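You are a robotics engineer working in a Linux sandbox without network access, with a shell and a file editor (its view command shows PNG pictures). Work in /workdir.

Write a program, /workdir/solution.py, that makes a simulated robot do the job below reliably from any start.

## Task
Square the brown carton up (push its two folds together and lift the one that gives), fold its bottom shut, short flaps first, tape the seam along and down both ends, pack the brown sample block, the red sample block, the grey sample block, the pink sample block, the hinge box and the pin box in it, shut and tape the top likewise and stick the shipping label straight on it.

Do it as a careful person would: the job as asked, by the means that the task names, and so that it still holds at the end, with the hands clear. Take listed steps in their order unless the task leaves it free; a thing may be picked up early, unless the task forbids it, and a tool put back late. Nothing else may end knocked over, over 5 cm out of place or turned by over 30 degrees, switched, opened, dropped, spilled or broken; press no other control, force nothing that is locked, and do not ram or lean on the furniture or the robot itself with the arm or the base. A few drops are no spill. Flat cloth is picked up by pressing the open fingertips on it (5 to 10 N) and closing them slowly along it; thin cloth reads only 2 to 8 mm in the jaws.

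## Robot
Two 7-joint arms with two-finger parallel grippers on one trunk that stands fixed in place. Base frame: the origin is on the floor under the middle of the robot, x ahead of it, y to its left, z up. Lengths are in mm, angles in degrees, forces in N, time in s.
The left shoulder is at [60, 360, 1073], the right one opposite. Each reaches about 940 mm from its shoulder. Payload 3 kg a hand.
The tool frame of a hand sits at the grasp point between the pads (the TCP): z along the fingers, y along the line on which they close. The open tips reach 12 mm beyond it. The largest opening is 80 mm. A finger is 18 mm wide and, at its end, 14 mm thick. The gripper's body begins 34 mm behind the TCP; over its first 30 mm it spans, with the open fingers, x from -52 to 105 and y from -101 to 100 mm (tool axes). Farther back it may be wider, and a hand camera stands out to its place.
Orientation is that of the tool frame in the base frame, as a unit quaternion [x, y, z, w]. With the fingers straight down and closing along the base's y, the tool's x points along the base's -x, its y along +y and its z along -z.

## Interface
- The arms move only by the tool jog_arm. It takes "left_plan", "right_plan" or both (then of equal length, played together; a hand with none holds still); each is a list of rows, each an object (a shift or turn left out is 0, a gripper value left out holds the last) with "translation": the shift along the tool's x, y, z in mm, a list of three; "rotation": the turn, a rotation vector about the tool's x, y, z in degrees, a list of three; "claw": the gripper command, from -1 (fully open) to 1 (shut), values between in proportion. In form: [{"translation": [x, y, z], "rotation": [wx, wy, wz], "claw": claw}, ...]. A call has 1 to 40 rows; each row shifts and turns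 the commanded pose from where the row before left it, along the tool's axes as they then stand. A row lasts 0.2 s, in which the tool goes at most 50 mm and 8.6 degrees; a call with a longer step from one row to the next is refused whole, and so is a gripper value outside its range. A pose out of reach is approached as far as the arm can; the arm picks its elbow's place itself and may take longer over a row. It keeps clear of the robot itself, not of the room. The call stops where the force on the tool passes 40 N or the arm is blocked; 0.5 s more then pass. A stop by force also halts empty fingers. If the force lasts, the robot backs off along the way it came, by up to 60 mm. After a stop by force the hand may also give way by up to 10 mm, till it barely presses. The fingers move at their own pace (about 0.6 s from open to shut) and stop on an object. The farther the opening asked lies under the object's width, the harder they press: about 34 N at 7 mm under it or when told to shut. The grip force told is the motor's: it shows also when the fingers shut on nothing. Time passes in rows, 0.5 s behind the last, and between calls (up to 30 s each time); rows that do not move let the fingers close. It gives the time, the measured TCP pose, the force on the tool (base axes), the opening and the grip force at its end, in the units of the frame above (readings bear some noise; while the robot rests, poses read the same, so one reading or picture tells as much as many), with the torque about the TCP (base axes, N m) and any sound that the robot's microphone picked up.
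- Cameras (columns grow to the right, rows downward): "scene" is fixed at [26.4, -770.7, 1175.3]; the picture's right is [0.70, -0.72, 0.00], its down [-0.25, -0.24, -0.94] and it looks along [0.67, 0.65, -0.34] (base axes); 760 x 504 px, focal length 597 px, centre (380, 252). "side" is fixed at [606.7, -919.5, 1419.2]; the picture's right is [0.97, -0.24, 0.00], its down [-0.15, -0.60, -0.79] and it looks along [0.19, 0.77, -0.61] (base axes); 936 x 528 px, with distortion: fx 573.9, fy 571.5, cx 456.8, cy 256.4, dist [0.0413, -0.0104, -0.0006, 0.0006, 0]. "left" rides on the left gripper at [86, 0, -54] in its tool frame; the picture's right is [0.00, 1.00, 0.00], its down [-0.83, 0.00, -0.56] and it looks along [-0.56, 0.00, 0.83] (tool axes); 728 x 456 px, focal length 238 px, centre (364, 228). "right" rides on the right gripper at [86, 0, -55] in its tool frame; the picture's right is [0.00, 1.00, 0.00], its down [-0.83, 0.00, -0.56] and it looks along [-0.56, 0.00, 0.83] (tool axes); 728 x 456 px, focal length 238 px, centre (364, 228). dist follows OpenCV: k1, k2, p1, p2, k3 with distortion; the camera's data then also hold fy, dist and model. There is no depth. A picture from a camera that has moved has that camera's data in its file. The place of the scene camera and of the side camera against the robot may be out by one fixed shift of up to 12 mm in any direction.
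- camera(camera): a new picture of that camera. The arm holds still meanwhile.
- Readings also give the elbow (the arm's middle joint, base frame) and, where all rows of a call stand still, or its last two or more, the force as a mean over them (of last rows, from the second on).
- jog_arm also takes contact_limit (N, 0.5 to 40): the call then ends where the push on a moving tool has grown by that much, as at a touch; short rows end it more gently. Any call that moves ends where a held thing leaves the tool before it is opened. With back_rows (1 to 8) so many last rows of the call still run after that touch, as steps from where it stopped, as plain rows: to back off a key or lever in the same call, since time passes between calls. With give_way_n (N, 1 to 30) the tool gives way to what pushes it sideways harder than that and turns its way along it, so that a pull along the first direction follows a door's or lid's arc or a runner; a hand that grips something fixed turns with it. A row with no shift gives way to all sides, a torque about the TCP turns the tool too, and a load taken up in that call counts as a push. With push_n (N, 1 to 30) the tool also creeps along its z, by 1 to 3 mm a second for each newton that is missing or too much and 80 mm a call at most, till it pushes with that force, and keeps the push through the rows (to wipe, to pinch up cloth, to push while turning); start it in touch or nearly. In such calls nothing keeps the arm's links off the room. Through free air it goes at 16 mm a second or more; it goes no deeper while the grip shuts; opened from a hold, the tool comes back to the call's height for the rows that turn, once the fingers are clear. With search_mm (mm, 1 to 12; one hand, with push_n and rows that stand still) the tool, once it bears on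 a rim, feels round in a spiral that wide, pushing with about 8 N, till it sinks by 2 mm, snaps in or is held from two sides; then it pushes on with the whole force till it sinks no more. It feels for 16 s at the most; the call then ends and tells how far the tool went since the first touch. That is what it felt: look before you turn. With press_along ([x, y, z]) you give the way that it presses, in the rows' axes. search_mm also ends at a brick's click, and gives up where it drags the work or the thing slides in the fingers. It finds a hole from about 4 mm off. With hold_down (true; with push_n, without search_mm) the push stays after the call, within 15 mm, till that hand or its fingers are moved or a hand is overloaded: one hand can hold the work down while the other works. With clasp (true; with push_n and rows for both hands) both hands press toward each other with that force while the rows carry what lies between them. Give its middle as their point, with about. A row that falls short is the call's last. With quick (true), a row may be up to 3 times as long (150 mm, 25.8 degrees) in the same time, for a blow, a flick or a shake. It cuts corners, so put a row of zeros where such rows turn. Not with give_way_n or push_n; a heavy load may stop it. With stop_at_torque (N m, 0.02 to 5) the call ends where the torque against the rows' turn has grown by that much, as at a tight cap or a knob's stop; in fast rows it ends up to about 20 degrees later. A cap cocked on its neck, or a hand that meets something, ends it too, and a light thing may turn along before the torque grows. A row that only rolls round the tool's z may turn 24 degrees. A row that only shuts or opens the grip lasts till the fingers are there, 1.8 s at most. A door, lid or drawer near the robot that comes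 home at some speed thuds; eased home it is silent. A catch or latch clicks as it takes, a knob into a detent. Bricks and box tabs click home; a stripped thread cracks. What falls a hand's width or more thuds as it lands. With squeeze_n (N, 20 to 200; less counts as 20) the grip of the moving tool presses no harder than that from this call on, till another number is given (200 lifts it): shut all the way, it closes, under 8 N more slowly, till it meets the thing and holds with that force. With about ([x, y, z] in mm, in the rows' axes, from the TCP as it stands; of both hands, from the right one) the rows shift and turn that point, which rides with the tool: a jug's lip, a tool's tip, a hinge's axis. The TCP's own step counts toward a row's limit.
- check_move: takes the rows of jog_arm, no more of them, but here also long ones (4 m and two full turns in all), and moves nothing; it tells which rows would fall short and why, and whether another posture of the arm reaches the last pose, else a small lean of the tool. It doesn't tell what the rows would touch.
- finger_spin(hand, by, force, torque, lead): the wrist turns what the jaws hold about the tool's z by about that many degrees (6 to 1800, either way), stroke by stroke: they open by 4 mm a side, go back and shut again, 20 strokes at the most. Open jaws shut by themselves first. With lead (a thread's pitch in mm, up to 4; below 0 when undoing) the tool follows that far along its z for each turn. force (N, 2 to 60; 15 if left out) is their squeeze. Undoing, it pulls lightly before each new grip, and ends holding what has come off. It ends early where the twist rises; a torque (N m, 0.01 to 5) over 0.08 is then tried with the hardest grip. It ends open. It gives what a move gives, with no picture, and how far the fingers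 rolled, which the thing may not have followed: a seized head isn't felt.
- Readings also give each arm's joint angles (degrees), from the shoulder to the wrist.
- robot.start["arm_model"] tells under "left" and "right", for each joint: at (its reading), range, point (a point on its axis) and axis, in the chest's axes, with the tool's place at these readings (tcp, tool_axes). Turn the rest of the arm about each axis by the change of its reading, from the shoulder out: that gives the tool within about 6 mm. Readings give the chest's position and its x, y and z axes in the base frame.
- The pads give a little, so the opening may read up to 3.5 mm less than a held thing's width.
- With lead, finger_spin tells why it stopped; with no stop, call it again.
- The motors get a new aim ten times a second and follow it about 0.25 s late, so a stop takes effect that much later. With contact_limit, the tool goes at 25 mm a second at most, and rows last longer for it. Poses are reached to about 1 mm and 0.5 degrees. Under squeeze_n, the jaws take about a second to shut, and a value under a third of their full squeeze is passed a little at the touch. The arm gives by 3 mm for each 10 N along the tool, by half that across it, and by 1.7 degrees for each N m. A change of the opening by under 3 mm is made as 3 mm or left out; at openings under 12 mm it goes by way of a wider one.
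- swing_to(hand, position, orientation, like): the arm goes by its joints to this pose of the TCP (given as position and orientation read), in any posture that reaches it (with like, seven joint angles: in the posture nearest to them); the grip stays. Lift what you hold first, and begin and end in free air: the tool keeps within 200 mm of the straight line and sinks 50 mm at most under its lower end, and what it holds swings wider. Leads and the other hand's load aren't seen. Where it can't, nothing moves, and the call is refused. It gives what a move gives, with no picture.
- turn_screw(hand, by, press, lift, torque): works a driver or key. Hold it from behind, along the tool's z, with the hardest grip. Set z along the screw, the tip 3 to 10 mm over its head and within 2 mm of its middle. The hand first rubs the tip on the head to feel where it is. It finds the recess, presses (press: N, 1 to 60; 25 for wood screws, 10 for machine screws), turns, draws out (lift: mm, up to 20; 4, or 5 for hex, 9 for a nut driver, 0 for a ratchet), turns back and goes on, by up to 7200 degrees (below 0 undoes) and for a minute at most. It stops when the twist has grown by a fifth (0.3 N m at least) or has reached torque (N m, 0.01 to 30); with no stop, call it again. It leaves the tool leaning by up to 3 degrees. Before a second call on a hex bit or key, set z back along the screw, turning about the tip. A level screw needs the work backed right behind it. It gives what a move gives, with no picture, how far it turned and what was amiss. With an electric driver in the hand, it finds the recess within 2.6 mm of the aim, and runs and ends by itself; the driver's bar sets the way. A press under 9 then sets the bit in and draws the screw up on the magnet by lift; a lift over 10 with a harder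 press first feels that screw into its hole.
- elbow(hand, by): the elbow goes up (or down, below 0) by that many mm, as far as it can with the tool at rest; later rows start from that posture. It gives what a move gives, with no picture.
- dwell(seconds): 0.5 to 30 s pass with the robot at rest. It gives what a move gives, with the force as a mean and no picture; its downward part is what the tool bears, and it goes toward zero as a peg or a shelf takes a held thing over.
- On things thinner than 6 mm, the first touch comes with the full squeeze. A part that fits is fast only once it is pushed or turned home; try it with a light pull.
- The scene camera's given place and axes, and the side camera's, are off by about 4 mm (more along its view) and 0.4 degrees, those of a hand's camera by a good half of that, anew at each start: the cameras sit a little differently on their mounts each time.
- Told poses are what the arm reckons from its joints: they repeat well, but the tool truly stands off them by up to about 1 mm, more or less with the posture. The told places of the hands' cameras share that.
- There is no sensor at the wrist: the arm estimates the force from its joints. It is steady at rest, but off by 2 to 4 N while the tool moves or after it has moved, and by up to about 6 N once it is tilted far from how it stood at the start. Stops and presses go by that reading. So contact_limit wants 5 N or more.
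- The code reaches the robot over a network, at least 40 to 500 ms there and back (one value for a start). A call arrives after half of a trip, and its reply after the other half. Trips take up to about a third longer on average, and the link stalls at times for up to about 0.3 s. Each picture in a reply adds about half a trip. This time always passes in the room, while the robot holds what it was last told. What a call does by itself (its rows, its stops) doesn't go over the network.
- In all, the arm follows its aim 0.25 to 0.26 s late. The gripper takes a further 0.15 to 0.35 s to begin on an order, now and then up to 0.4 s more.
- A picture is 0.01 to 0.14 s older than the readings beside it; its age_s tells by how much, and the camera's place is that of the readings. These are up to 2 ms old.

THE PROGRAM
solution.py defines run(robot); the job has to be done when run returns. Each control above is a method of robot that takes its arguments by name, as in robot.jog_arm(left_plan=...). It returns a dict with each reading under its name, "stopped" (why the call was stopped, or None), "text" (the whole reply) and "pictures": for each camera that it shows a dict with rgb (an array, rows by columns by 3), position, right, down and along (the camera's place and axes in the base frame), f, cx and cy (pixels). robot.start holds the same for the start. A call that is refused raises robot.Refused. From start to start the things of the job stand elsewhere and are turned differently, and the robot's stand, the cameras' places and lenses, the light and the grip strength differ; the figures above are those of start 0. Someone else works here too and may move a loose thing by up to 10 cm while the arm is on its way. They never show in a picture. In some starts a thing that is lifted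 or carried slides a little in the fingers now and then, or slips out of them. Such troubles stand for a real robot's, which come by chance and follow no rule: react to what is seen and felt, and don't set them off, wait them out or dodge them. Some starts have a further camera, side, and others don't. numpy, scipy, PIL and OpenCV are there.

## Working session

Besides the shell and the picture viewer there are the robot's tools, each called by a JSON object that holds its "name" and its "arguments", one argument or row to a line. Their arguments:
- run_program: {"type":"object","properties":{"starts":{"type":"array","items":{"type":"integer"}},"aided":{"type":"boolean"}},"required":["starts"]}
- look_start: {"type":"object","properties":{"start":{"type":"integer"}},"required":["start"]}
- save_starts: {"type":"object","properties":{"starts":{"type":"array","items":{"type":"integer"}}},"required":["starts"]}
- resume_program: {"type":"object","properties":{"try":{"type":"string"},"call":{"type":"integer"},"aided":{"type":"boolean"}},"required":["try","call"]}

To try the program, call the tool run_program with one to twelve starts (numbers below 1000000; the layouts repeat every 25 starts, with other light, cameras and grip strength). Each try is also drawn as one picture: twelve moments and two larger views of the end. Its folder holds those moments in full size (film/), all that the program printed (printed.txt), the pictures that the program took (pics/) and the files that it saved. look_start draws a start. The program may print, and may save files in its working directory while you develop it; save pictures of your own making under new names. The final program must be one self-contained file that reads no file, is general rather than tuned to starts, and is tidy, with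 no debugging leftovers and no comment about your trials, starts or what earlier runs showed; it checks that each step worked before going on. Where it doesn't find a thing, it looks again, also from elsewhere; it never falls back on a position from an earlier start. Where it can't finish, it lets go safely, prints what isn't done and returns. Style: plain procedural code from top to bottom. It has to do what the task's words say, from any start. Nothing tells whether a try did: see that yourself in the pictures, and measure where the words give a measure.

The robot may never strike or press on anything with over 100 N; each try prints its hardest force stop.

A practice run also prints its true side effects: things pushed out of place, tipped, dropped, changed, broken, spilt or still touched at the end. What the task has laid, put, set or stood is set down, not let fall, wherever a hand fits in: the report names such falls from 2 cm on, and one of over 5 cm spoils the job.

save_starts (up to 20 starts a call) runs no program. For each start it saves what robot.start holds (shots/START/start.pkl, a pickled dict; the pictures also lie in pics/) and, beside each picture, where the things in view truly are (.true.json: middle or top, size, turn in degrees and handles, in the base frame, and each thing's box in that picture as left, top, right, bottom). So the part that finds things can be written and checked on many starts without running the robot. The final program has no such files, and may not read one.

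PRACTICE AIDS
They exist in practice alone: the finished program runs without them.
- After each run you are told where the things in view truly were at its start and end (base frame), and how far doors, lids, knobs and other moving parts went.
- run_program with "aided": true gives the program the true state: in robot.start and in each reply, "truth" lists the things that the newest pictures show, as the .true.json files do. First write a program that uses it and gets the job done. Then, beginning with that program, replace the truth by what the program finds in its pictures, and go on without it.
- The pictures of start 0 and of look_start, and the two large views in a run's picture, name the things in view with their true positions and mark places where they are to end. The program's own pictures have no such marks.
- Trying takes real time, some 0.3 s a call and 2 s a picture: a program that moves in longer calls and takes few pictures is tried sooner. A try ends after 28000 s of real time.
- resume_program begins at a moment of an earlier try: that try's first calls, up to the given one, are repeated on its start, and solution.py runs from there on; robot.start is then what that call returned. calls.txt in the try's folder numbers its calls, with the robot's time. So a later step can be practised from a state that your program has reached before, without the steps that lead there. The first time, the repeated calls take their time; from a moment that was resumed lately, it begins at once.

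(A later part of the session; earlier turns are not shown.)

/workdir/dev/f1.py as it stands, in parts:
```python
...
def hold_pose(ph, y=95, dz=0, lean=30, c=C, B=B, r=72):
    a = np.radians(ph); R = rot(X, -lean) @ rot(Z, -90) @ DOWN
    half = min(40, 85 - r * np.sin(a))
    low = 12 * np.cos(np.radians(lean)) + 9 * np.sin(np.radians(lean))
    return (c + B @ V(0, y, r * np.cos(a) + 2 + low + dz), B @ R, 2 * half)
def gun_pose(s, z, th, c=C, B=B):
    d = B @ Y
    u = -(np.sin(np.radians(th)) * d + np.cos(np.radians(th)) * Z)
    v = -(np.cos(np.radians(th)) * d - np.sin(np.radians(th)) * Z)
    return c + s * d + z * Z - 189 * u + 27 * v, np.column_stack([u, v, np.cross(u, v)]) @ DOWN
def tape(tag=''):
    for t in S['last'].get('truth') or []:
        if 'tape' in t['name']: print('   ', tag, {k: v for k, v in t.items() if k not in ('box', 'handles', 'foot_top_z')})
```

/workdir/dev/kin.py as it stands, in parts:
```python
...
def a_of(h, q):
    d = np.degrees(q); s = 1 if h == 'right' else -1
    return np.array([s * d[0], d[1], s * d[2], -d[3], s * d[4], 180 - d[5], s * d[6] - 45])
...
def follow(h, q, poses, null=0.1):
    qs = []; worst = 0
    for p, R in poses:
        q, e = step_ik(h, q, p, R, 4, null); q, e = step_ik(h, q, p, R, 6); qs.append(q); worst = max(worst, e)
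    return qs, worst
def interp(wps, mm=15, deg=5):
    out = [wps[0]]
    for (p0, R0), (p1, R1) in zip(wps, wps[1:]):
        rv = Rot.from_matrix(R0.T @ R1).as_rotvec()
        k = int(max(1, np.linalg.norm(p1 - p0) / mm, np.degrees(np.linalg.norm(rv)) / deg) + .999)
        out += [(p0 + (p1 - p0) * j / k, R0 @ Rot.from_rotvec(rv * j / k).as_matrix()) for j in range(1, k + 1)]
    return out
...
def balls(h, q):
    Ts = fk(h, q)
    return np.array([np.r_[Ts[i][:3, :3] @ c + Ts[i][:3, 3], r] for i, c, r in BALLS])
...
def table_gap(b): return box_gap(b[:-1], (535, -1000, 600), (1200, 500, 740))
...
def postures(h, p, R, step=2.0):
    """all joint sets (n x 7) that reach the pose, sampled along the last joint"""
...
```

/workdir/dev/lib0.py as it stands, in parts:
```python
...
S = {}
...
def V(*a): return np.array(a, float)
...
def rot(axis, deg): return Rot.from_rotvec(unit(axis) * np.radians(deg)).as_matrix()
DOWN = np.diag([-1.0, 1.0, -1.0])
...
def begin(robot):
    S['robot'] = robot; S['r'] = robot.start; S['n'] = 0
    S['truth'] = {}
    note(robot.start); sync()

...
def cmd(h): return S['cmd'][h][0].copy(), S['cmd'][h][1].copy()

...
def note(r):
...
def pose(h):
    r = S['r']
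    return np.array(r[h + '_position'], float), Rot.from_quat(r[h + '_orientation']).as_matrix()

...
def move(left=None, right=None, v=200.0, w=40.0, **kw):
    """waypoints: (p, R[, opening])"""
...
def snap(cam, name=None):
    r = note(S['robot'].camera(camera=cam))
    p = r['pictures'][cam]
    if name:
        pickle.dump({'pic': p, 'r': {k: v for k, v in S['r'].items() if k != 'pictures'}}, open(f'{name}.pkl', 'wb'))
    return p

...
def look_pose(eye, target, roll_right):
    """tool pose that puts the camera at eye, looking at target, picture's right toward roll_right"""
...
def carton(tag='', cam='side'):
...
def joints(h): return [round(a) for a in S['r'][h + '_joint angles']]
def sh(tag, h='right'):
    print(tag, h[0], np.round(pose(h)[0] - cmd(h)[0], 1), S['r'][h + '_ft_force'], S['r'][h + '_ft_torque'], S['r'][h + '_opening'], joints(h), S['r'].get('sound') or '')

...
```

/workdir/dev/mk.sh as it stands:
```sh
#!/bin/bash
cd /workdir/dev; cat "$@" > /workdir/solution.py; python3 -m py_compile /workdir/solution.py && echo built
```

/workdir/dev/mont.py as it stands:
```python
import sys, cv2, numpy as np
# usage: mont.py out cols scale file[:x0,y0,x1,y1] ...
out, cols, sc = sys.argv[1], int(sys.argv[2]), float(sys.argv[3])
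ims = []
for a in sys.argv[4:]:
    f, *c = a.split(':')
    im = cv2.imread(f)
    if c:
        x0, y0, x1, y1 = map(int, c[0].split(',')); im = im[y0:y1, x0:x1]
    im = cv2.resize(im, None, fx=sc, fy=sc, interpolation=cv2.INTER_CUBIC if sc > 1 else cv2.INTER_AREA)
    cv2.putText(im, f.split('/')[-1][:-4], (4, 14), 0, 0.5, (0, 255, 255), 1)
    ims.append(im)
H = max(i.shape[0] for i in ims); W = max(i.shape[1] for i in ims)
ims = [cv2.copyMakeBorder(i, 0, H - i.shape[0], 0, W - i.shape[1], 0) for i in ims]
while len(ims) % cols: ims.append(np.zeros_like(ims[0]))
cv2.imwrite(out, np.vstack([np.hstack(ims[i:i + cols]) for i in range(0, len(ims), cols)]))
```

```bash
cd /workdir; head -24 runs/032_start2/printed.txt | cut -c1-220
```

```text
  STOPPED stopped in row 4 (right hand): the held thing left the tool; the commanded pose is now the meas
-40 r [-0.5  0.1  0.3] [-4.3, 1.3, -1.1] [0.09, 0.26, -0.75] 0.0 [-80, 81, 100, 130, 42, -4, 56] 
<let> c=[597.0, -330.0, 876.0] yaw=-42.0 tilt=90 bbf=62 bw=92 fbf=62 ftf=2 lbf=91 ltf=-0 lw=88 rbf=95
let r [-0.4  0.3  0.1] [-4.3, 1.4, -1.0] [0.08, 0.27, -0.76] 0.0 [-80, 81, 100, 130, 42, -4, 56] 
look l [ 0.7 -0.4 -2.8] [-3.0, -1.3, 4.1] [0.32, -0.01, 0.02] 26.1 [4, 39, 13, 104, 92, 84, 42] 
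20 r [-0.4  0.8 -0. ] [-3.5, 1.2, -0.6] [0.02, 0.14, -0.76] 0.0 [-78, 89, 104, 140, 40, -17, 53] 
<20> c=[578.0, -299.0, 876.0] yaw=-51.0 tilt=90 bbf=54 bw=92 fbf=53 lbf=91 ltf=-0 lw=88 rbf=95
70 r [-0.   0.3 -0.3] [-3.2, 0.5, -1.6] [0.16, 0.01, -0.64] 0.0 [-77, 92, 105, 147, 32, -25, 58] 
<70> c=[578.0, -299.0, 876.0] yaw=-51.0 tilt=90 bbf=54 bw=92 fbf=53 lbf=91 ltf=-0 lw=88 rbf=95
110 r [-0.5  0.5 -0.1] [-2.5, 1.4, -0.8] [0.08, 0.14, -0.59] 0.0 [-75, 92, 104, 153, 24, -32, 67] 
<110> c=[578.0, -299.0, 876.0] yaw=-51.0 tilt=90 bbf=54 bw=92 fbf=53 lbf=91 ltf=-0 lw=88 rbf=95
0 r [ 0.5  0.9 -0.3] [-3.2, 1.4, -1.7] [0.18, 0.29, -0.67] 0.0 [-75, 85, 100, 156, 9, -33, 82] 
<0> c=[578.0, -299.0, 876.0] yaw=-51.0 tilt=90 bbf=54 bw=92 fbf=53 lbf=91 ltf=-0 lw=88 rbf=95
  TEXT right hand out of reach, approached as far as the arm can: row 1 (row 1: joint 6 at its end (1 is at the shoulder); short by 3.0 mm and 1.0 degrees)
30 r [0. 0. 0.] [-2.9, 1.2, -1.4] [0.13, 0.4, -0.53] 0.0 [-76, 82, 98, 156, 2, -33, 88] 
<30> c=[578.0, -299.0, 876.0] yaw=-51.0 tilt=90 bbf=54 bw=92 fbf=53 lbf=91 ltf=-0 lw=88 rbf=95
  TEXT right hand out of reach, approached as far as the arm can: row 1 (row 1: joint 6 at its end (1 is at the shoulder); short by 4.0 mm and 1.0 degrees)
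60 r [0. 0. 0.] [-3.1, 1.2, -2.1] [0.22, 0.23, -0.53] 0.0 [-76, 81, 98, 157, 3, -32, 87] 
<60> c=[578.0, -299.0, 876.0] yaw=-51.0 tilt=90 bbf=54 bw=92 fbf=53 lbf=91 ltf=-0 lw=88 rbf=95
  TEXT right hand out of reach, approached as far as the arm can: row 1 (row 1: joint 6 at its end (1 is at the shoulder); short by 4.0 mm and 1.0 degrees)
90 r [0. 0. 0.] [-2.6, 1.3, -2.4] [0.18, 0.24, -0.51] 0.0 [-76, 82, 98, 157, 4, -33, 85] 
<90> c=[578.0, -299.0, 876.0] yaw=-51.0 tilt=90 bbf=54 btf=2 bw=92 fbf=53 lbf=91 ltf=-0 lw=88
-15 r [ 14.  -39.3  37.7] [-3.1, 0.8, -2.1] [0.24, 0.18, -0.65] 0.0 [-77, 83, 95, 166, 3, -33, 65] 
<-15> c=[578.0, -299.0, 876.0] yaw=-51.0 tilt=90 bbf=54 btf=2 bw=92 fbf=53 lbf=91 ltf=-0 lw=88
```

View /workdir/runs/032_start2/film.png

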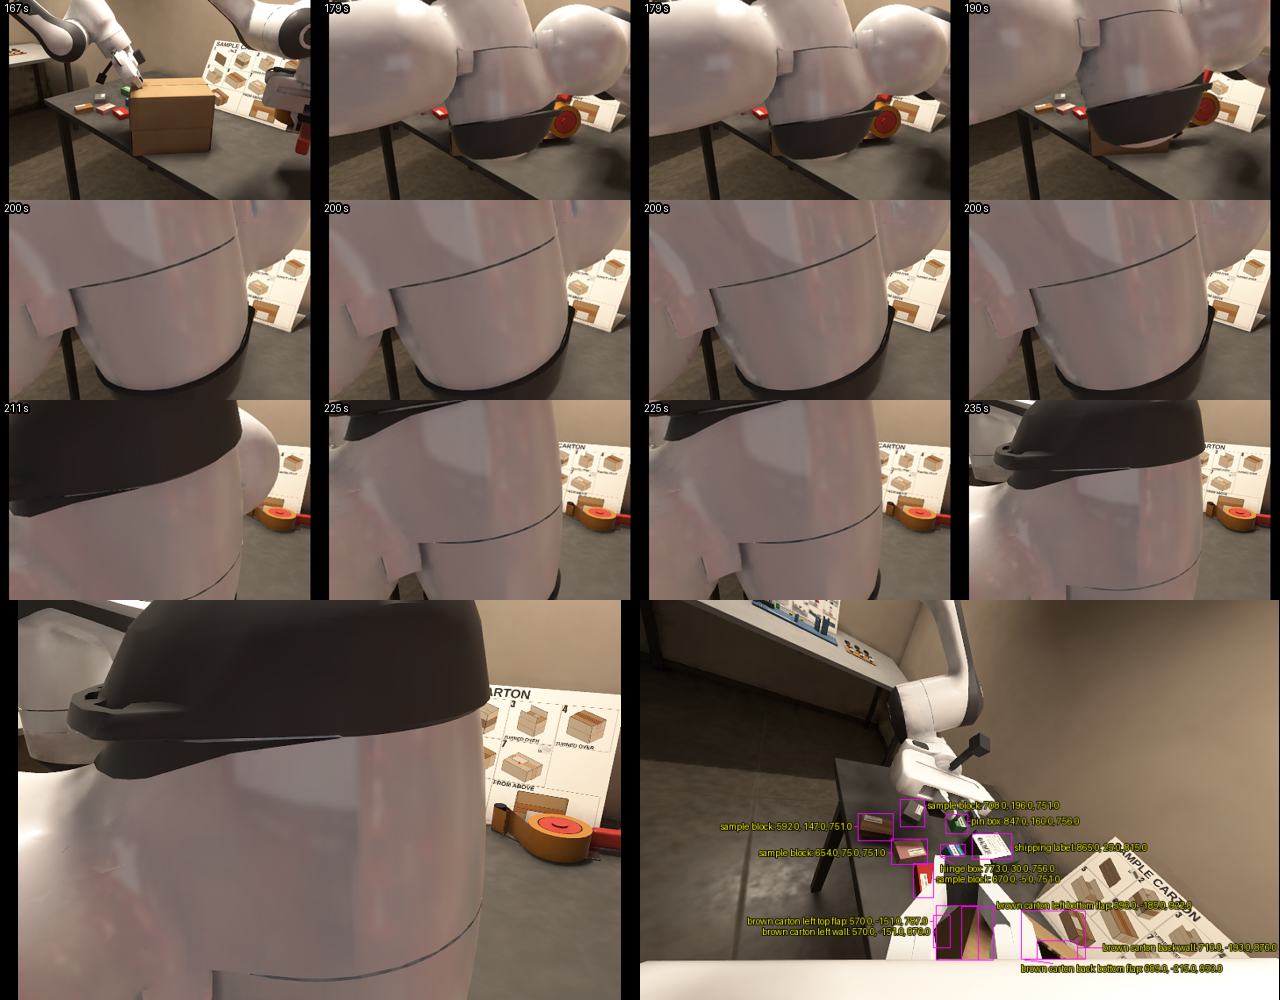

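```bash
cd /workdir; head -4 runs/032_start2/trace.txt | cut -c1-600; tail -3 runs/031_start2/trace.txt | cut -c1-300; cd dev; cat > e12.py <<'EOF'
def run(robot):
    begin(robot)
    c = V(660, -266, 929)
    S['cmd']['right'] = gun_pose(-70, 7, 5, c=c); S['cmd']['left'] = hold_pose(90, dz=-11, c=c)[:2]
    sh('start'); note(robot.dwell(seconds=1)); sh('dwell'); snap('side'); tape()
    for s in (-65, -60, -55, -50, -45, -40):
        move(right=gun_pose(s, 7, 5, c=c), v=25); sh(s); snap('side'); tape()
        if S['r']['right_opening'] < 10: break
EOF
./mk.sh lib0.py f1.py e12.py
```

```text
200.1 [589.5, -201.6, 943.1] F[-4.7, 3.8, 22.7] T[0.25, 0.07, -0.16] o25.8 q[56, 37, -10, 96, 8, 17, 1] | [722.3, -320.8, 1125.0] F[-0.5, -2.2, -5.0] T[-0.26, -0.29, -0.72] o23.1 q[-78, 78, 97, 124, 41, 1, 58] 
201.9 [589.5, -201.5, 946.3] F[-0.6, -0.4, 7.6] T[0.11, 0.09, -0.2] o25.8 q[56, 37, -10, 96, 8, 17, 1] | [697.6, -301.5, 1126.7] F[-3.5, 0.1, -1.3] T[0.03, 0.24, -0.62] o0.0 q[-79, 80, 100, 129, 42, -4, 57] stopped in row 4 (right hand): the held thing left the tool; the commanded pose is now the measured one
202.8 [589.6, -201.5, 945.8] F[-0.6, 0.2, 7.3] T[0.13, 0.09, -0.15] o25.8 q[56, 37, -10, 96, 8, 17, 1] | [695.0, -301.6, 1126.9] F[-4.3, 1.3, -1.1] T[0.09, 0.26, -0.75] o0.0 q[-80, 81, 100, 130, 42, -4, 56] 
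204.2 [587.9, -204.3, 982.9] F[-0.6, -0.1, 3.4] T[0.04, 0.05, -0.16] o26.4 q[57, 34, -11, 95, 6, 22, 2] | [695.1, -301.4, 1126.7] F[-4.3, 1.4, -1.0] T[0.08, 0.27, -0.76] o0.0 q[-80, 81, 100, 130, 42, -4, 56] 
195.6 [591.2, -202.6, 943.1] F[0.1, 0.2, 20.8] T[0.0, 0.03, -0.09] o25.8 q[56, 37, -10, 96, 8, 17, 1] | [771.2, -365.3, 1123.0] F[-1.5, -2.2, -3.9] T[0.01, -0.23, -0.69] o23.1 q[-75, 73, 92, 112, 39, 12, 66] 
197.8 [591.0, -202.6, 943.1] F[0.4, 0.8, 20.5] T[-0.02, 0.1, -0.1] o25.8 q[56, 37, -10, 96, 8, 17, 1] | [745.2, -342.4, 1127.5] F[2.4, -4.5, -0.3] T[-0.66, -0.83, -0.69] o24.0 q[-77, 76, 95, 119, 38, 6, 60] 
199.4 [591.5, -202.9, 943.0] F[1.6, -1.3, 20.0] T[-0.07, 0.0, -0.03] o25.8 q[56, 37, -10, 96, 8, 17, 1] | [721.7, -319.2, 1129.2] F[-2.3, 1.4, 6.5] T[-0.01, 0.21, -0.72] o21.9 q[-78, 78, 98, 124, 40, 1, 60] 
built
```

{"name": "resume_program", "arguments": {
  "try": "031_start2",
  "call": 136,
  "aided": true
}}

```text
start 2: the program ran to its end; ended at 209 s after 14 calls; force stops 0; side effects: sp carton back bottom is still touched; sp carton front bottom is still touched; picture: runs/033_start2/film.png
truly, at the start (base frame, mm): brown carton middle [735.0, -205.0, 742.0], turned -90.0 degrees; sample block middle [592.0, 147.0, 751.0], turned 164.0 degrees; brown carton inside top [690.0, -205.0, 828.0], turned -90.0 degrees; sample block middle [670.0, -5.0, 751.0], turned -103.0 degrees; sample block middle [708.0, 196.0, 751.0], turned 53.0 degrees; sample block middle [654.0, 75.0, 751.0], turned 2.0 degrees; hinge box middle [773.0, 30.0, 756.0], turned -86.0 degrees; pin box middle [847.0, 160.0, 756.0], turned 83.0 degrees; shipping label middle [865.0, 25.0, 815.0], turned -90.0 degrees; brown carton back bottom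 flap middle [641.0, -375.0, 752.0], turned to 0.0 degrees (shut 90.0, open 0.0); brown carton right bottom flap middle [645.0, -410.0, 745.0], turned to -0.0 degrees (shut 90.0, open 0.0); brown carton back wall middle [735.0, -375.0, 752.0], turned to 178.0 degrees (shut 90.0, open 0.0); brown carton front bottom flap middle [641.0, -205.0, 742.0], turned to 0.0 degrees (shut 90.0, open 0.0); brown carton left bottom flap middle [645.0, -170.0, 749.0], turned to 0.0 degrees (shut 90.0, open 0.0); brown carton right wall middle [735.0, -410.0, 745.0], turned to 2.0 degrees (shut 90.0, open 0.0); brown carton left wall middle [735.0, -170.0, 749.0], turned to 2.0 degrees (shut 90.0, open 0.0)
truly, at the end (base frame, mm): brown carton middle [598.0, -331.0, 876.0], turned -42.0 degrees; sample block middle [592.0, 147.0, 751.0], turned 164.0 degrees; brown carton inside top [656.0, -267.0, 921.0], turned -42.0 degrees; sample block middle [670.0, -5.0, 751.0], turned -103.0 degrees; sample block middle [708.0, 196.0, 751.0], turned 53.0 degrees; sample block middle [654.0, 75.0, 751.0], turned 2.0 degrees; hinge box middle [773.0, 30.0, 756.0], turned -86.0 degrees; pin box middle [847.0, 160.0, 756.0], turned 83.0 degrees; shipping label middle [865.0, 25.0, 815.0], turned -90.0 degrees; brown carton left bottom flap middle [599.0, -217.0, 922.0], turned to 91.2 degrees (shut 90.0, open 0.0); brown carton left wall middle [568.0, -186.0, 876.0], turned to 88.1 degrees (shut 90.0, open 0.0); brown carton front bottom flap middle [627.0, -299.0, 929.0], turned to 87.9 degrees (shut 90.0, open 0.0); brown carton back bottom flap middle [690.0, -238.0, 929.0], turned to 87.7 degrees (shut 90.0, open 0.0); brown carton back wall middle [719.0, -206.0, 876.0], turned to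 91.9 degrees (shut 90.0, open 0.0); brown carton left top flap middle [568.0, -186.0, 787.0], turned to -0.2 degrees (shut 90.0, open 0.0); brown carton right bottom flap middle [717.0, -321.0, 919.0], turned to 95.3 degrees (shut 90.0, open 0.0)
truly, parts that move: brown carton back bottom flap turns from 90 (shut) to 0 (open) degrees: 0 at the start, 0 to 90.4 on the way, 87.7 at the end; brown carton right bottom flap turns from 90 (shut) to 0 (open) degrees: -0 at the start, -0 to 95.3 on the way, 95.3 at the end; brown carton back wall turns from 90 (shut) to 0 (open) degrees: 178 at the start, 91.9 to 178 on the way, 91.9 at the end; brown carton front bottom flap turns from 90 (shut) to 0 (open) degrees: 0 at the start, 0 to 90.3 on the way, 87.9 at the end; brown carton left bottom flap turns from 90 (shut) to 0 (open) degrees: 0 at the start, 0 to 91.6 on the way, 91.2 at the end; brown carton right wall turns from 90 (shut) to 0 (open) degrees: 2 at the start, 2 to 2 on the way, 2 at the end; brown carton left wall turns from 90 (shut) to 0 (open) degrees: 2 at the start, 2 to 88.1 on the way, 88.1 at the end; brown carton left top flap turns from 90 (shut) to 0 (open) degrees: -0.2 at the start, -0.2 to -0.2 on the way, -0.2 at the end
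start r [ 2.5 -1.  -1.6] [-0.5, -2.2, -5.0] [-0.26, -0.29, -0.72] 23.1 [-78, 78, 97, 124, 41, 1, 58] 
dwell r [ 2.5 -1.  -1.6] [-0.5, -2.2, -4.8] [-0.26, -0.27, -0.71] 23.1 [-78, 78, 97, 124, 41, 1, 58] 
-65 r [ 2.3 -1.1 -1.2] [-1.3, -1.5, -4.2] [-0.19, -0.22, -0.78] 23.1 [-78, 78, 98, 125, 41, 0, 58] 
-60 r [ 2.1 -1.1 -1.7] [-0.1, -2.3, -5.3] [-0.19, -0.25, -0.67] 23.1 [-79, 79, 98, 126, 41, -1, 57] 
-55 r [ 2.4 -1.  -1.2] [0.7, -2.5, -5.7] [-0.19, -0.1, -0.69] 23.1 [-79, 79, 99, 126, 41, -2, 57] 
-50 r [ 2.2 -0.6 -1.6] [-0.6, -2.8, -4.0] [-0.27, -0.05, -0.7] 23.1 [-79, 80, 99, 127, 41, -2, 57] 
-45 r [ 2.4 -0.7 -1.8] [0.5, -1.1, -5.0] [-0.13, -0.07, -0.72] 23.1 [-79, 80, 99, 128, 41, -3, 56] 
  STOPPED stopped in row 1 (right hand): the held thing left the tool; the commanded pose is now the meas
-40 r [0. 0. 0.] [-3.0, 2.0, -1.4] [-0.02, 0.1, -0.76] 0.0 [-79, 80, 100, 129, 42, -4, 57]
```

```bash
cd /workdir; cat runs/033_start2/printed.txt | tail -3; f=(runs/033_start2/pics/*side.png); ls runs/033_start2/pics/ | tr '\n' ' '; python3 dev/mont.py tmp/m.png 4 1.2 $(for a in ${f[@]: -8}; do echo $a:230,0,510,280; done)
```

```text
-45 r [ 2.4 -0.7 -1.8] [0.5, -1.1, -5.0] [-0.13, -0.07, -0.72] 23.1 [-79, 80, 99, 128, 41, -3, 56] 
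  STOPPED stopped in row 1 (right hand): the held thing left the tool; the commanded pose is now the meas
-40 r [0. 0. 0.] [-3.0, 2.0, -1.4] [-0.02, 0.1, -0.76] 0.0 [-79, 80, 100, 129, 42, -4, 57] 
172_scene.json 172_scene.png 174_side.json 174_side.png 176_side.json 176_side.png 178_side.json 178_side.png 180_side.json 180_side.png 182_side.json 182_side.png 184_side.json 184_side.png 186_side.json 186_side.png Traceback (most recent call last):
  File "/workdir/dev/mont.py", line 13, in <module>
    H = max(i.shape[0] for i in ims); W = max(i.shape[1] for i in ims)
ValueError: max() iterable argument is empty
```

View /workdir/tmp/m.png

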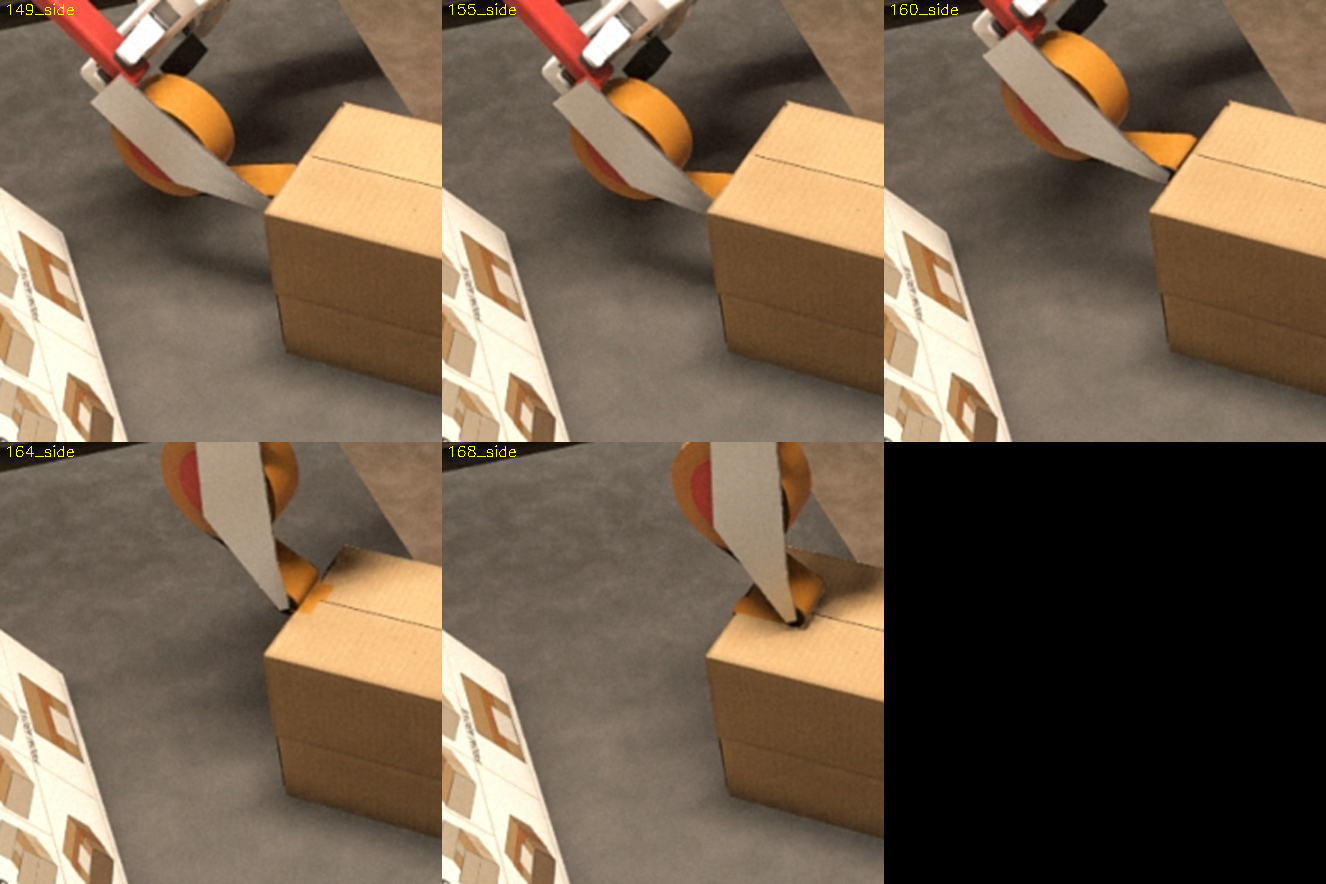

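```bash
cd /workdir; python3 dev/mont.py tmp/m.png 4 1.15 $(for a in runs/033_start2/pics/*side.png; do echo $a:230,0,510,280; done)
```

```text
(no output)
```

View /workdir/tmp/m.png

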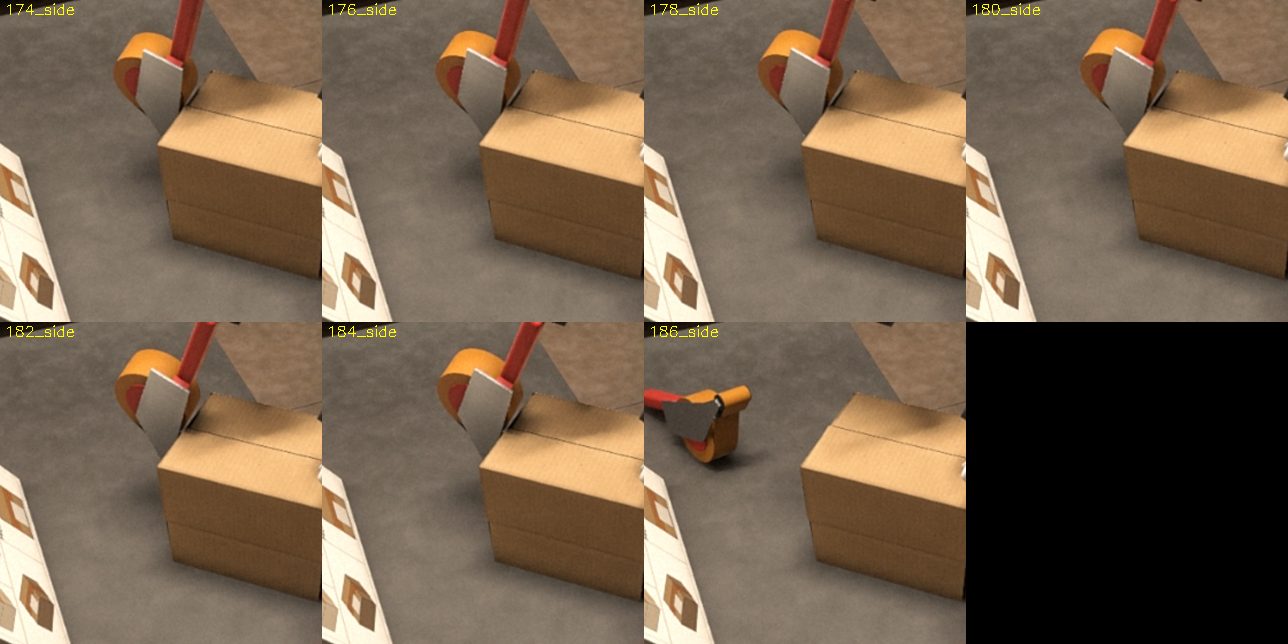

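```bash
cd /workdir/dev
cat >> f1.py <<'EOF'
def inhand(tag, cam='side'):
    snap(cam); t = [t for t in S['last']['truth'] if 'gun' in t['name']]
    p, R = pose('right')
    print(tag, 'gun', np.round(R.T @ (np.array(t[0]['centre']) - p)) if t else None, np.round(p - cmd('right')[0], 1), S['r']['right_ft_force'], S['r']['right_opening'], joints('right'))
EOF
cat > e11.py <<'EOF'
def run(robot):
    begin(robot); S['persist'] = True
    inhand('start')
    move(left=hold_pose(90, dz=-9), v=30)
    Rs = rot(Z, 35) @ gun_pose(0, 0, -20)[1]
    move(right=[(V(660, -600, 1080), rot(Z, -20) @ DOWN), (V(740, -500, 1130), Rs), gun_pose(-145, 10, -35)], v=150, w=25); inhand('near')
    move(right=gun_pose(-143, -55, -42), v=60); inhand('near')
    for s in (-135, -130):
        move(right=[gun_pose(s, -55, -42)] * 2, v=25); inhand(s)
    for z in (-30, -3):
        move(right=gun_pose(-130, z, -42), v=30); inhand(z)
    for a, th in ((30, -35), (60, -20), (90, 0)):
        move(right=gun_pose(-120 - 10 * np.cos(np.radians(a)), 8 * np.sin(np.radians(a)), th), v=40, w=15); inhand(a)
    for s in (-80, -40, -15):
        move(right=gun_pose(s, 7, 5), v=40); inhand(s)
    move(left=hold_pose(90, dz=40), v=60); carton('let', 'side'); sh('let')
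    move(left=look_pose(V(640, 60, 1050), V(590, -200, 900), -X)); snap('left')
    for s in (40, 110):
        move(right=gun_pose(s, 7, 8), v=50); inhand(s); carton(s, 'left')
    for a, th in ((0, 10), (30, 25), (60, 40), (90, 50)):
        move(right=gun_pose(120 + 9 * np.sin(np.radians(a)), 9 * np.cos(np.radians(a)), th), v=40, w=15); inhand(a); carton(a, 'left')
    for z in (-20, -40, -60):
        move(right=gun_pose(129, z, 50), v=30); inhand(z); carton(z, 'left')
    for th in (44, 38, 32):
        move(right=gun_pose(131, -60, th), v=30, w=10); inhand(th); carton(th, 'left')
    for s in (145, 170):
        move(right=gun_pose(s, -60, 32), v=30); inhand(s); carton(s, 'left')
EOF
./mk.sh lib0.py f1.py e11.py
```

```text
built
```

{"name": "resume_program", "arguments": {
  "try": "030_start2",
  "call": 113,
  "aided": true
}}

```text
start 2: the program ran to its end; ended at 236 s after 73 calls; force stops 0; side effects: sp gun is still touched; picture: runs/034_start2/film.png
truly, at the start (base frame, mm): brown carton middle [735.0, -205.0, 742.0], turned -90.0 degrees; sample block middle [592.0, 147.0, 751.0], turned 164.0 degrees; brown carton inside top [690.0, -205.0, 828.0], turned -90.0 degrees; sample block middle [670.0, -5.0, 751.0], turned -103.0 degrees; sample block middle [708.0, 196.0, 751.0], turned 53.0 degrees; sample block middle [654.0, 75.0, 751.0], turned 2.0 degrees; hinge box middle [773.0, 30.0, 756.0], turned -86.0 degrees; pin box middle [847.0, 160.0, 756.0], turned 83.0 degrees; shipping label middle [865.0, 25.0, 815.0], turned -90.0 degrees; brown carton back bottom flap middle [641.0, -375.0, 752.0], turned to 0.0 degrees (shut 90.0, open 0.0); brown carton right bottom flap middle [645.0, -410.0, 745.0], turned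 to -0.0 degrees (shut 90.0, open 0.0); brown carton back wall middle [735.0, -375.0, 752.0], turned to 178.0 degrees (shut 90.0, open 0.0); brown carton front bottom flap middle [641.0, -205.0, 742.0], turned to 0.0 degrees (shut 90.0, open 0.0); brown carton left bottom flap middle [645.0, -170.0, 749.0], turned to 0.0 degrees (shut 90.0, open 0.0); brown carton right wall middle [735.0, -410.0, 745.0], turned to 2.0 degrees (shut 90.0, open 0.0); brown carton left wall middle [735.0, -170.0, 749.0], turned to 2.0 degrees (shut 90.0, open 0.0)
truly, at the end (base frame, mm): sample block middle [592.0, 147.0, 751.0], turned 164.0 degrees; brown carton inside top [656.0, -270.0, 921.0], turned -42.0 degrees; sample block middle [670.0, -5.0, 751.0], turned -103.0 degrees; sample block middle [708.0, 196.0, 751.0], turned 53.0 degrees; sample block middle [654.0, 75.0, 751.0], turned 2.0 degrees; hinge box middle [773.0, 30.0, 756.0], turned -86.0 degrees; pin box middle [847.0, 160.0, 756.0], turned 83.0 degrees; shipping label middle [865.0, 25.0, 815.0], turned -90.0 degrees; red tape gun middle [504.0, -156.0, 1045.0], turned -35.0 degrees; brown carton left bottom flap middle [599.0, -220.0, 922.0], turned to 91.7 degrees (shut 90.0, open 0.0); brown carton left wall middle [568.0, -190.0, 876.0], turned to 88.0 degrees (shut 90.0, open 0.0); brown carton back wall middle [719.0, -209.0, 876.0], turned to 92.0 degrees (shut 90.0, open 0.0); brown carton back bottom flap middle [690.0, -242.0, 927.0], turned to 90.4 degrees (shut 90.0, open 0.0); brown carton left top flap middle [568.0, -190.0, 787.0], turned to -0.2 degrees (shut 90.0, open 0.0); brown carton front bottom flap middle [627.0, -303.0, 927.0], turned to 90.3 degrees (shut 90.0, open 0.0); brown carton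 back top flap middle [719.0, -209.0, 783.0], turned to -0.7 degrees (shut 90.0, open 0.0)
truly, parts that move: brown carton back bottom flap turns from 90 (shut) to 0 (open) degrees: 0 at the start, 0 to 90.4 on the way, 90.4 at the end; brown carton right bottom flap turns from 90 (shut) to 0 (open) degrees: -0 at the start, -0 to 95.3 on the way, 95.3 at the end; brown carton back wall turns from 90 (shut) to 0 (open) degrees: 178 at the start, 92 to 178 on the way, 92 at the end; brown carton front bottom flap turns from 90 (shut) to 0 (open) degrees: 0 at the start, 0 to 90.3 on the way, 90.3 at the end; brown carton left bottom flap turns from 90 (shut) to 0 (open) degrees: 0 at the start, 0 to 91.7 on the way, 91.7 at the end; brown carton right wall turns from 90 (shut) to 0 (open) degrees: 2 at the start, 2 to 2 on the way, 2 at the end; brown carton left wall turns from 90 (shut) to 0 (open) degrees: 2 at the start, 2 to 88 on the way, 88 at the end; brown carton left top flap turns from 90 (shut) to 0 (open) degrees: -0.2 at the start, -0.2 to -0.2 on the way, -0.2 at the end
 -33, 94]
<90> c=[599.0, -331.0, 876.0] yaw=-42.0 tilt=90 bbf=90 bw=92 fbf=90 lbf=92 ltf=-0 lw=88
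-20 gun [-43.  20.  -4.] [ 14.2 -37.8  46.4] [-3.4, 3.4, 7.5] 22.5 [-77, 80, 94, 166, -5, -32, 71]
<-20> c=[593.0, -334.0, 879.0] yaw=-42.0 tilt=90 bbf=90 bw=92 fbf=90 lbf=92 ltf=-0 lw=88
  TEXT heard: rip
-40 gun [-45.  17.  -4.] [  6.4 -36.2  46. ] [-2.2, 1.6, -4.9] 22.2 [-76, 83, 90, 167, -5, -33, 68]
<-40> c=[598.0, -335.0, 876.0] yaw=-42.0 tilt=90 bbf=90 bw=92 fbf=90 lbf=92 ltf=-0 lw=88
  TEXT right hand out of reach, approached as far as the arm can: row 1 (row 1: joint 6 at its end (1 is at the shoulder); short by 5.0 mm and 1.0 degrees)
-60 gun [-45.  17.  -4.] [0. 0. 0.] [-2.3, 1.8, -4.8] 22.2 [-77, 83, 90, 167, -5, -33, 68]
<-60> c=[598.0, -335.0, 876.0] yaw=-42.0 tilt=90 bbf=90 bw=92 fbf=90 lbf=92 ltf=-0 lw=88
  TEXT right hand out of reach, approached as far as the arm can: row 1 (row 1: joint 6 at its end (1 is at the shoulder); short by 4.0 mm and 1.0 degrees)
44 gun [-44.  18.  -4.] [0. 0. 0.] [-2.7, 1.7, -6.9] 22.2 [-76, 85, 91, 167, -2, -33, 65]
<44> c=[598.0, -335.0, 876.0] yaw=-42.0 tilt=90 bbf=90 bw=92 fbf=90 lbf=92 ltf=-0 lw=88
  TEXT right hand out of reach, approached as far as the arm can: row 1 (row 1: joint 6 at its end (1 is at the shoulder); short by 5.0 mm and 1.0 degrees)
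38 gun [-44.  18.  -4.] [0. 0. 0.] [-4.4, 2.3, -6.2] 22.2 [-76, 87, 92, 167, 2, -33, 61]
<38> c=[598.0, -335.0, 876.0] yaw=-42.0 tilt=90 bbf=90 bw=92 fbf=90 lbf=92 ltf=-0 lw=88
  TEXT right hand out of reach, approached as far as the arm can: row 1 (row 1: joint 6 at its end (1 is at the shoulder); short by 5.0 mm and 1.0 degrees)
32 gun [-45.  18.  -4.] [0. 0. 0.] [-3.3, 0.9, -5.1] 22.2 [-76, 88, 93, 167, 5, -33, 58]
<32> c=[598.0, -335.0, 876.0] yaw=-42.0 tilt=90 bbf=90 bw=92 fbf=90 lbf=92 ltf=-0 lw=88
  TEXT right hand out of reach, approached as far as the arm can: row 1 (row 1: joint 6 at its end (1 is at the shoulder); short by 5.0 mm and 1.0 degrees)
145 gun [-45.  17.  -4.] [0. 0. 0.] [-2.8, 0.5, -4.9] 22.2 [-76, 87, 91, 167, 0, -33, 62]
<145> c=[598.0, -335.0, 876.0] yaw=-42.0 tilt=90 bbf=90 bw=92 fbf=90 lbf=92 ltf=-0 lw=88
  TEXT right hand out of reach, approached as far as the arm can: row 1 (row 1: joint 6 at its end (1 is at the shoulder); short by 5.0 mm and 1.0 degrees)
170 gun [-44.  18.  -4.] [0. 0. 0.] [-3.2, -0.1, -5.0] 22.2 [-76, 87, 91, 167, 0, -33, 62]
<170> c=[598.0, -335.0, 876.0] yaw=-42.0 tilt=90 bbf=90 bw=92 fbf=90 lbf=92 ltf=-0 lw=88
```

```bash
cd /workdir; cat runs/034_start2/printed.txt | cut -c1-170 | head -42
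```

```text
start gun [-45.  18.  -3.] [0. 0. 0.] [-1.1, 0.0, -4.2] 21.9 [-7, 37, -22, 92, 16, 55, -44]
  TEXT right hand out of reach, approached as far as the arm can: row 18 (row 18: the arm is stretched; short by 4.0 mm and 3.0 degrees)
near gun [-47.  17.  -4.] [0. 0. 0.] [-0.1, 0.8, -5.8] 21.9 [-23, 59, -18, 25, 45, 129, 35]
  TEXT right hand out of reach, approached as far as the arm can: row 1 (row 1: the arm is stretched; short by 7.0 mm and 3.0 degrees)
near gun [-46.  17.  -3.] [0. 0. 0.] [-0.5, 0.8, -5.2] 21.9 [-23, 60, -18, 23, 47, 129, 38]
  TEXT right hand out of reach, approached as far as the arm can: row 3 (row 3: the arm is stretched; short by 6.0 mm and 2.0 degrees)
-135 gun [-46.  17.  -4.] [0. 0. 0.] [-0.7, 1.0, -4.6] 21.9 [-25, 60, -11, 25, 45, 128, 43]
-130 gun [-45.  18.  -4.] [ 0.7 -4.6 -0.7] [2.3, -4.5, -5.6] 22.2 [-59, 74, 69, 81, 46, 36, 100]
  TEXT heard: rip
-30 gun [-45.  18.  -4.] [ 1.5 -3.7 -0.4] [1.0, -2.8, -6.2] 22.2 [-59, 72, 69, 81, 46, 35, 101]
  TEXT heard: rip
-3 gun [-45.  18.  -4.] [ 1.9 -2.9 -0.4] [1.0, -2.8, -5.3] 22.2 [-59, 69, 70, 82, 47, 35, 104]
  TEXT heard: rip
30 gun [-44.  18.  -4.] [ 0.9 -2.2  0.6] [1.3, -2.2, -2.5] 22.2 [-63, 68, 74, 87, 46, 32, 98]
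60 gun [-44.  18.  -4.] [ 0.4  0.2 -0.3] [-4.0, 0.6, -5.9] 21.9 [-69, 66, 81, 98, 47, 25, 83]
90 gun [-45.  17.  -4.] [ 1.3 -0.9 -0.1] [-2.6, 2.1, -1.5] 21.9 [-76, 70, 91, 112, 46, 14, 63]
  TEXT heard: rip
-80 gun [-44.  18.  -4.] [1.  0.  1.6] [-1.5, 0.6, 4.3] 21.9 [-79, 75, 97, 122, 48, 4, 54]
  TEXT heard: rip
-40 gun [-44.  18.  -4.] [ 1.1 -0.1  1.4] [-3.0, 0.4, 3.3] 21.9 [-80, 79, 101, 128, 49, -3, 51]
  TEXT heard: rip
-15 gun [-44.  18.  -4.] [ 1.5 -0.2  1.3] [-2.6, -0.1, 5.2] 21.9 [-79, 83, 103, 132, 49, -8, 49]
<let> c=[597.0, -332.0, 876.0] yaw=-42.0 tilt=90 bbf=90 bw=92 fbf=90 lbf=92 lw=88 rbf=95
let r [1.8 0.1 1.3] [-3.2, 1.9, 5.7] [0.23, 0.42, -0.71] 21.9 [-79, 83, 103, 132, 49, -8, 50] 
  TEXT heard: rip, rip
40 gun [-44.  19.  -4.] [2.1 0.  1.8] [-1.7, 0.3, 4.0] 21.9 [-77, 92, 106, 142, 43, -21, 49]
<40> c=[599.0, -331.0, 876.0] yaw=-42.0 tilt=90 bbf=90 bw=92 fbf=90 lbf=92 lw=88 rbf=95
  TEXT heard: rip
110 gun [-44.  18.  -5.] [1.9 0.4 1.3] [-2.7, 0.2, 4.9] 21.9 [-74, 93, 104, 152, 27, -32, 64]
<110> c=[592.0, -325.0, 882.0] yaw=-42.0 tilt=90 bbf=90 bw=92 fbf=90 lbf=92 ltf=-0 lw=88
  TEXT heard: rip
0 gun [-43.  18.  -4.] [ 2.6  0.5 -1.7] [-3.0, 1.7, -6.0] 21.9 [-75, 85, 100, 155, 10, -33, 82]
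<0> c=[599.0, -330.0, 876.0] yaw=-42.0 tilt=90 bbf=90 bw=92 fbf=90 lbf=92 ltf=-0 lw=88
  TEXT right hand out of reach, approached as far as the arm can: row 1 (row 1: joint 6 at its end (1 is at the shoulder); short by 4.0 mm and 1.0 degrees)
30 gun [-43.  18.  -4.] [0. 0. 0.] [-3.8, 0.7, -4.9] 21.9 [-76, 78, 96, 156, -2, -32, 94]
<30> c=[599.0, -330.0, 876.0] yaw=-42.0 tilt=90 bbf=90 bw=92 fbf=90 lbf=92 ltf=-0 lw=88
  TEXT right hand out of reach, approached as far as the arm can: row 1 (row 1: joint 6 at its end (1 is at the shoulder); short by 4.0 mm and 1.0 degrees)
60 gun [-44.  18.  -4.] [0. 0. 0.] [-2.9, 1.2, -5.8] 21.9 [-76, 77, 96, 156, -3, -33, 94]
<60> c=[599.0, -331.0, 876.0] yaw=-42.0 tilt=90 bbf=90 bw=92 fbf=90 lbf=92 ltf=-0 lw=88
  TEXT right hand out of reach, approached as far as the arm can: row 1 (row 1: joint 6 at its end (1 is at the shoulder); short by 6.0 mm and 2.0 degrees)
90 gun [-44.  18.  -4.] [0. 0. 0.] [-3.2, 1.5, -4.8] 21.9 [-76, 78, 96, 157, -4, -33, 94]
<90> c=[599.0, -331.0, 876.0] yaw=-42.0 tilt=90 bbf=90 bw=92 fbf=90 lbf=92 ltf=-0 lw=88
```

```bash
cd /workdir; f=(runs/034_start2/pics/*left.png); echo ${#f[@]}; g=(runs/034_start2/pics/*side.png); python3 dev/mont.py tmp/m.png 4 1.1 ${f[3]}:220,60,520,340 ${f[4]}:220,60,520,340 ${f[7]}:220,60,520,340 ${f[8]}:220,60,520,340 ${f[9]}:220,60,520,340 ${f[-1]}:220,60,520,340 ${g[-1]}:330,20,630,300 ${g[14]}:330,20,630,300
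```

```text
16
```

View /workdir/tmp/m.png

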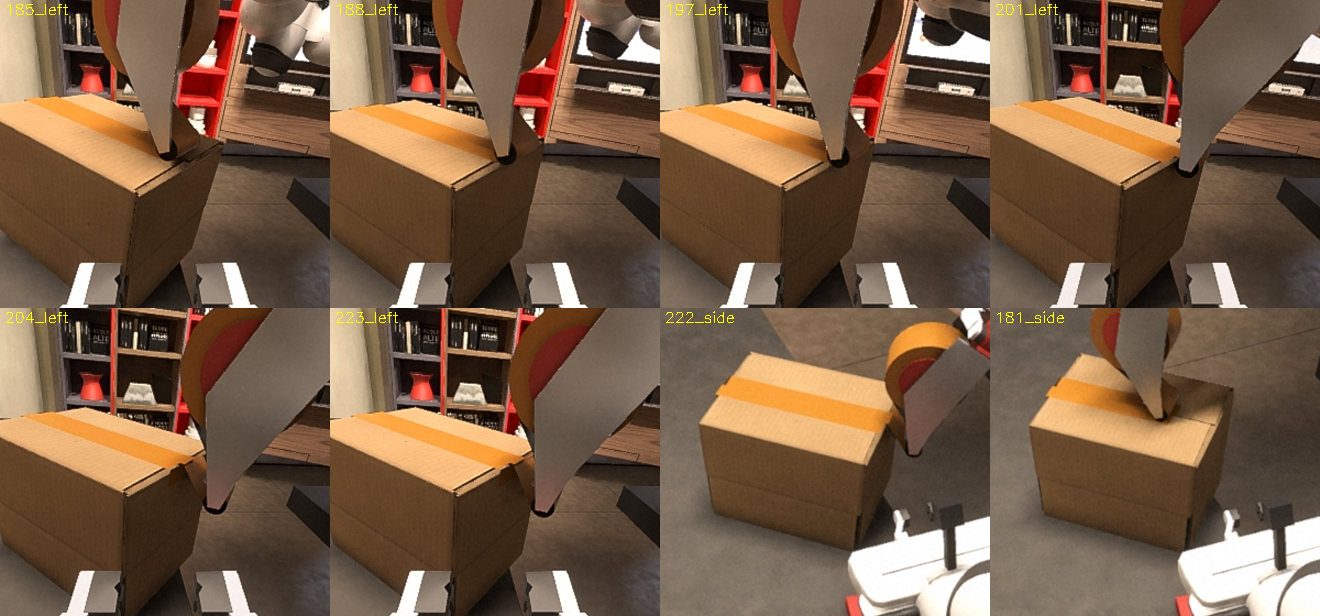

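```bash
cd /workdir/dev
cat > t4.py <<'EOF'
from lib0 import *
from kin import *
exec(open('f1.py').read())
import sys
def tpath(c,B,t0=-38,t1=46):
    k=[(-150,25,t0),(-143,-55,t0),(-130,-55,t0),(-130,0,t0),(-128,5,-30),(-120,8,-5),(-15,7,5),(110,7,8),(120,9,10),(126,7,30),(129,0,t1),(129,-55,t1),(133,-55,30),(160,-50,30),(160,60,20)]
    return [gun_pose(*a,c=c,B=B) for a in k]
if __name__=='__main__':
  for top in (929,843):
   for cx,cy,al in ((658,-268,48),(685,-250,45),(685,-280,45),(685,-310,45),(685,-280,40),(685,-310,40),(685,-340,35),(685,-280,50),(685,-250,50),(685,-220,55)):
    P=interp(tpath(V(cx,cy,top),rot(Z,al)),15,5)
    q=postures('right',*P[0],4); q=q[(q[:,1]>0)&(np.abs(q[:,0])<2)&(q[:,4]>0)]
    res=[]
    for a in q[::max(1,len(q)//7)]:
        qs,e=follow('right',a,P,null=0.03)
        res.append((round(e),round(min(map(margin,qs))),round(min(table_gap(balls('right',x)) for x in qs)),np.round(a_of('right',a)).astype(int).tolist(),np.round(a_of('right',qs[-14])).astype(int).tolist()))
    res.sort(key=lambda r:(r[0],-r[1]))
    print(top,cx,cy,al,sum(r[0]==0 for r in res),len(res),res[:1])
EOF
python3 t4.py
```

```text
929 658 -268 48 3 10 [(0, 13, 190, [-52, 56, 55, 77, 65, 45, 99], [-106, 19, 125, 157, 147, 53, -34])]
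929 685 -250 45 4 10 [(0, 6, 190, [17, 57, -55, 77, 139, 86, 107], [72, -8, -49, 151, 155, 56, -30])]
929 685 -280 45 5 10 [(0, 11, 190, [12, 57, -51, 74, 136, 87, 107], [64, -10, -45, 153, 150, 57, -28])]
929 685 -310 45 4 8 [(0, 16, 190, [-50, 60, 51, 68, 62, 48, 103], [-106, 17, 120, 154, 143, 54, -31])]
929 685 -280 40 4 12 [(0, 1, 190, [4, 46, -34, 81, 124, 77, 99], [38, -5, -15, 151, 160, 57, -28])]
929 685 -310 40 4 12 [(0, 6, 190, [6, 51, -44, 78, 130, 83, 103], [49, -8, -31, 153, 154, 57, -28])]
929 685 -340 35 4 12 [(0, 2, 190, [8, 51, -50, 83, 134, 84, 103], [56, -8, -38, 152, 159, 56, -31])]
929 685 -280 50 6 8 [(0, 15, 190, [-16, 52, -4, 62, 102, 71, 103], [0, -10, 16, 157, 142, 65, -16])]
929 685 -250 50 5 8 [(0, 16, 190, [-41, 59, 48, 66, 65, 49, 103], [-103, 13, 123, 153, 144, 55, -28])]
929 685 -220 55 5 6 [(0, 12, 190, [2, 57, -28, 59, 119, 79, 107], [35, -8, -14, 154, 141, 62, -19])]
843 658 -268 48 5 13 [(0, 15, 104, [-54, 69, 61, 77, 55, 41, 95], [-69, 43, 78, 154, 140, 51, -61])]
843 685 -250 45 4 13 [(0, 9, 104, [-48, 65, 53, 74, 67, 42, 91], [-53, 32, 70, 149, 148, 58, -54])]
843 685 -280 45 6 13 [(0, 15, 104, [-50, 68, 56, 71, 60, 43, 95], [-63, 39, 74, 149, 142, 53, -57])]
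843 685 -310 45 6 11 [(0, 19, 104, [-52, 71, 58, 68, 53, 44, 99], [-71, 46, 77, 150, 137, 48, -59])]
843 685 -280 40 2 8 [(0, 4, 104, [-59, 70, 65, 80, 58, 34, 91], [-59, 42, 73, 147, 151, 55, -64])]
843 685 -310 40 4 13 [(0, 10, 104, [-55, 65, 55, 76, 65, 42, 91], [-61, 34, 72, 150, 147, 57, -55])]
843 685 -340 35 2 8 [(0, 5, 104, [-64, 70, 65, 80, 58, 34, 91], [-66, 42, 74, 148, 150, 55, -64])]
843 685 -280 50 6 9 [(0, 18, 104, [-41, 68, 45, 61, 63, 53, 99], [-62, 25, 71, 153, 135, 60, -43])]
843 685 -250 50 6 11 [(0, 20, 104, [-45, 71, 56, 65, 55, 45, 99], [-63, 43, 76, 149, 138, 49, -58])]
843 685 -220 55 7 10 [(0, 18, 104, [-8, 62, -9, 56, 108, 73, 99], [13, 8, 7, 153, 143, 74, -27])]
```

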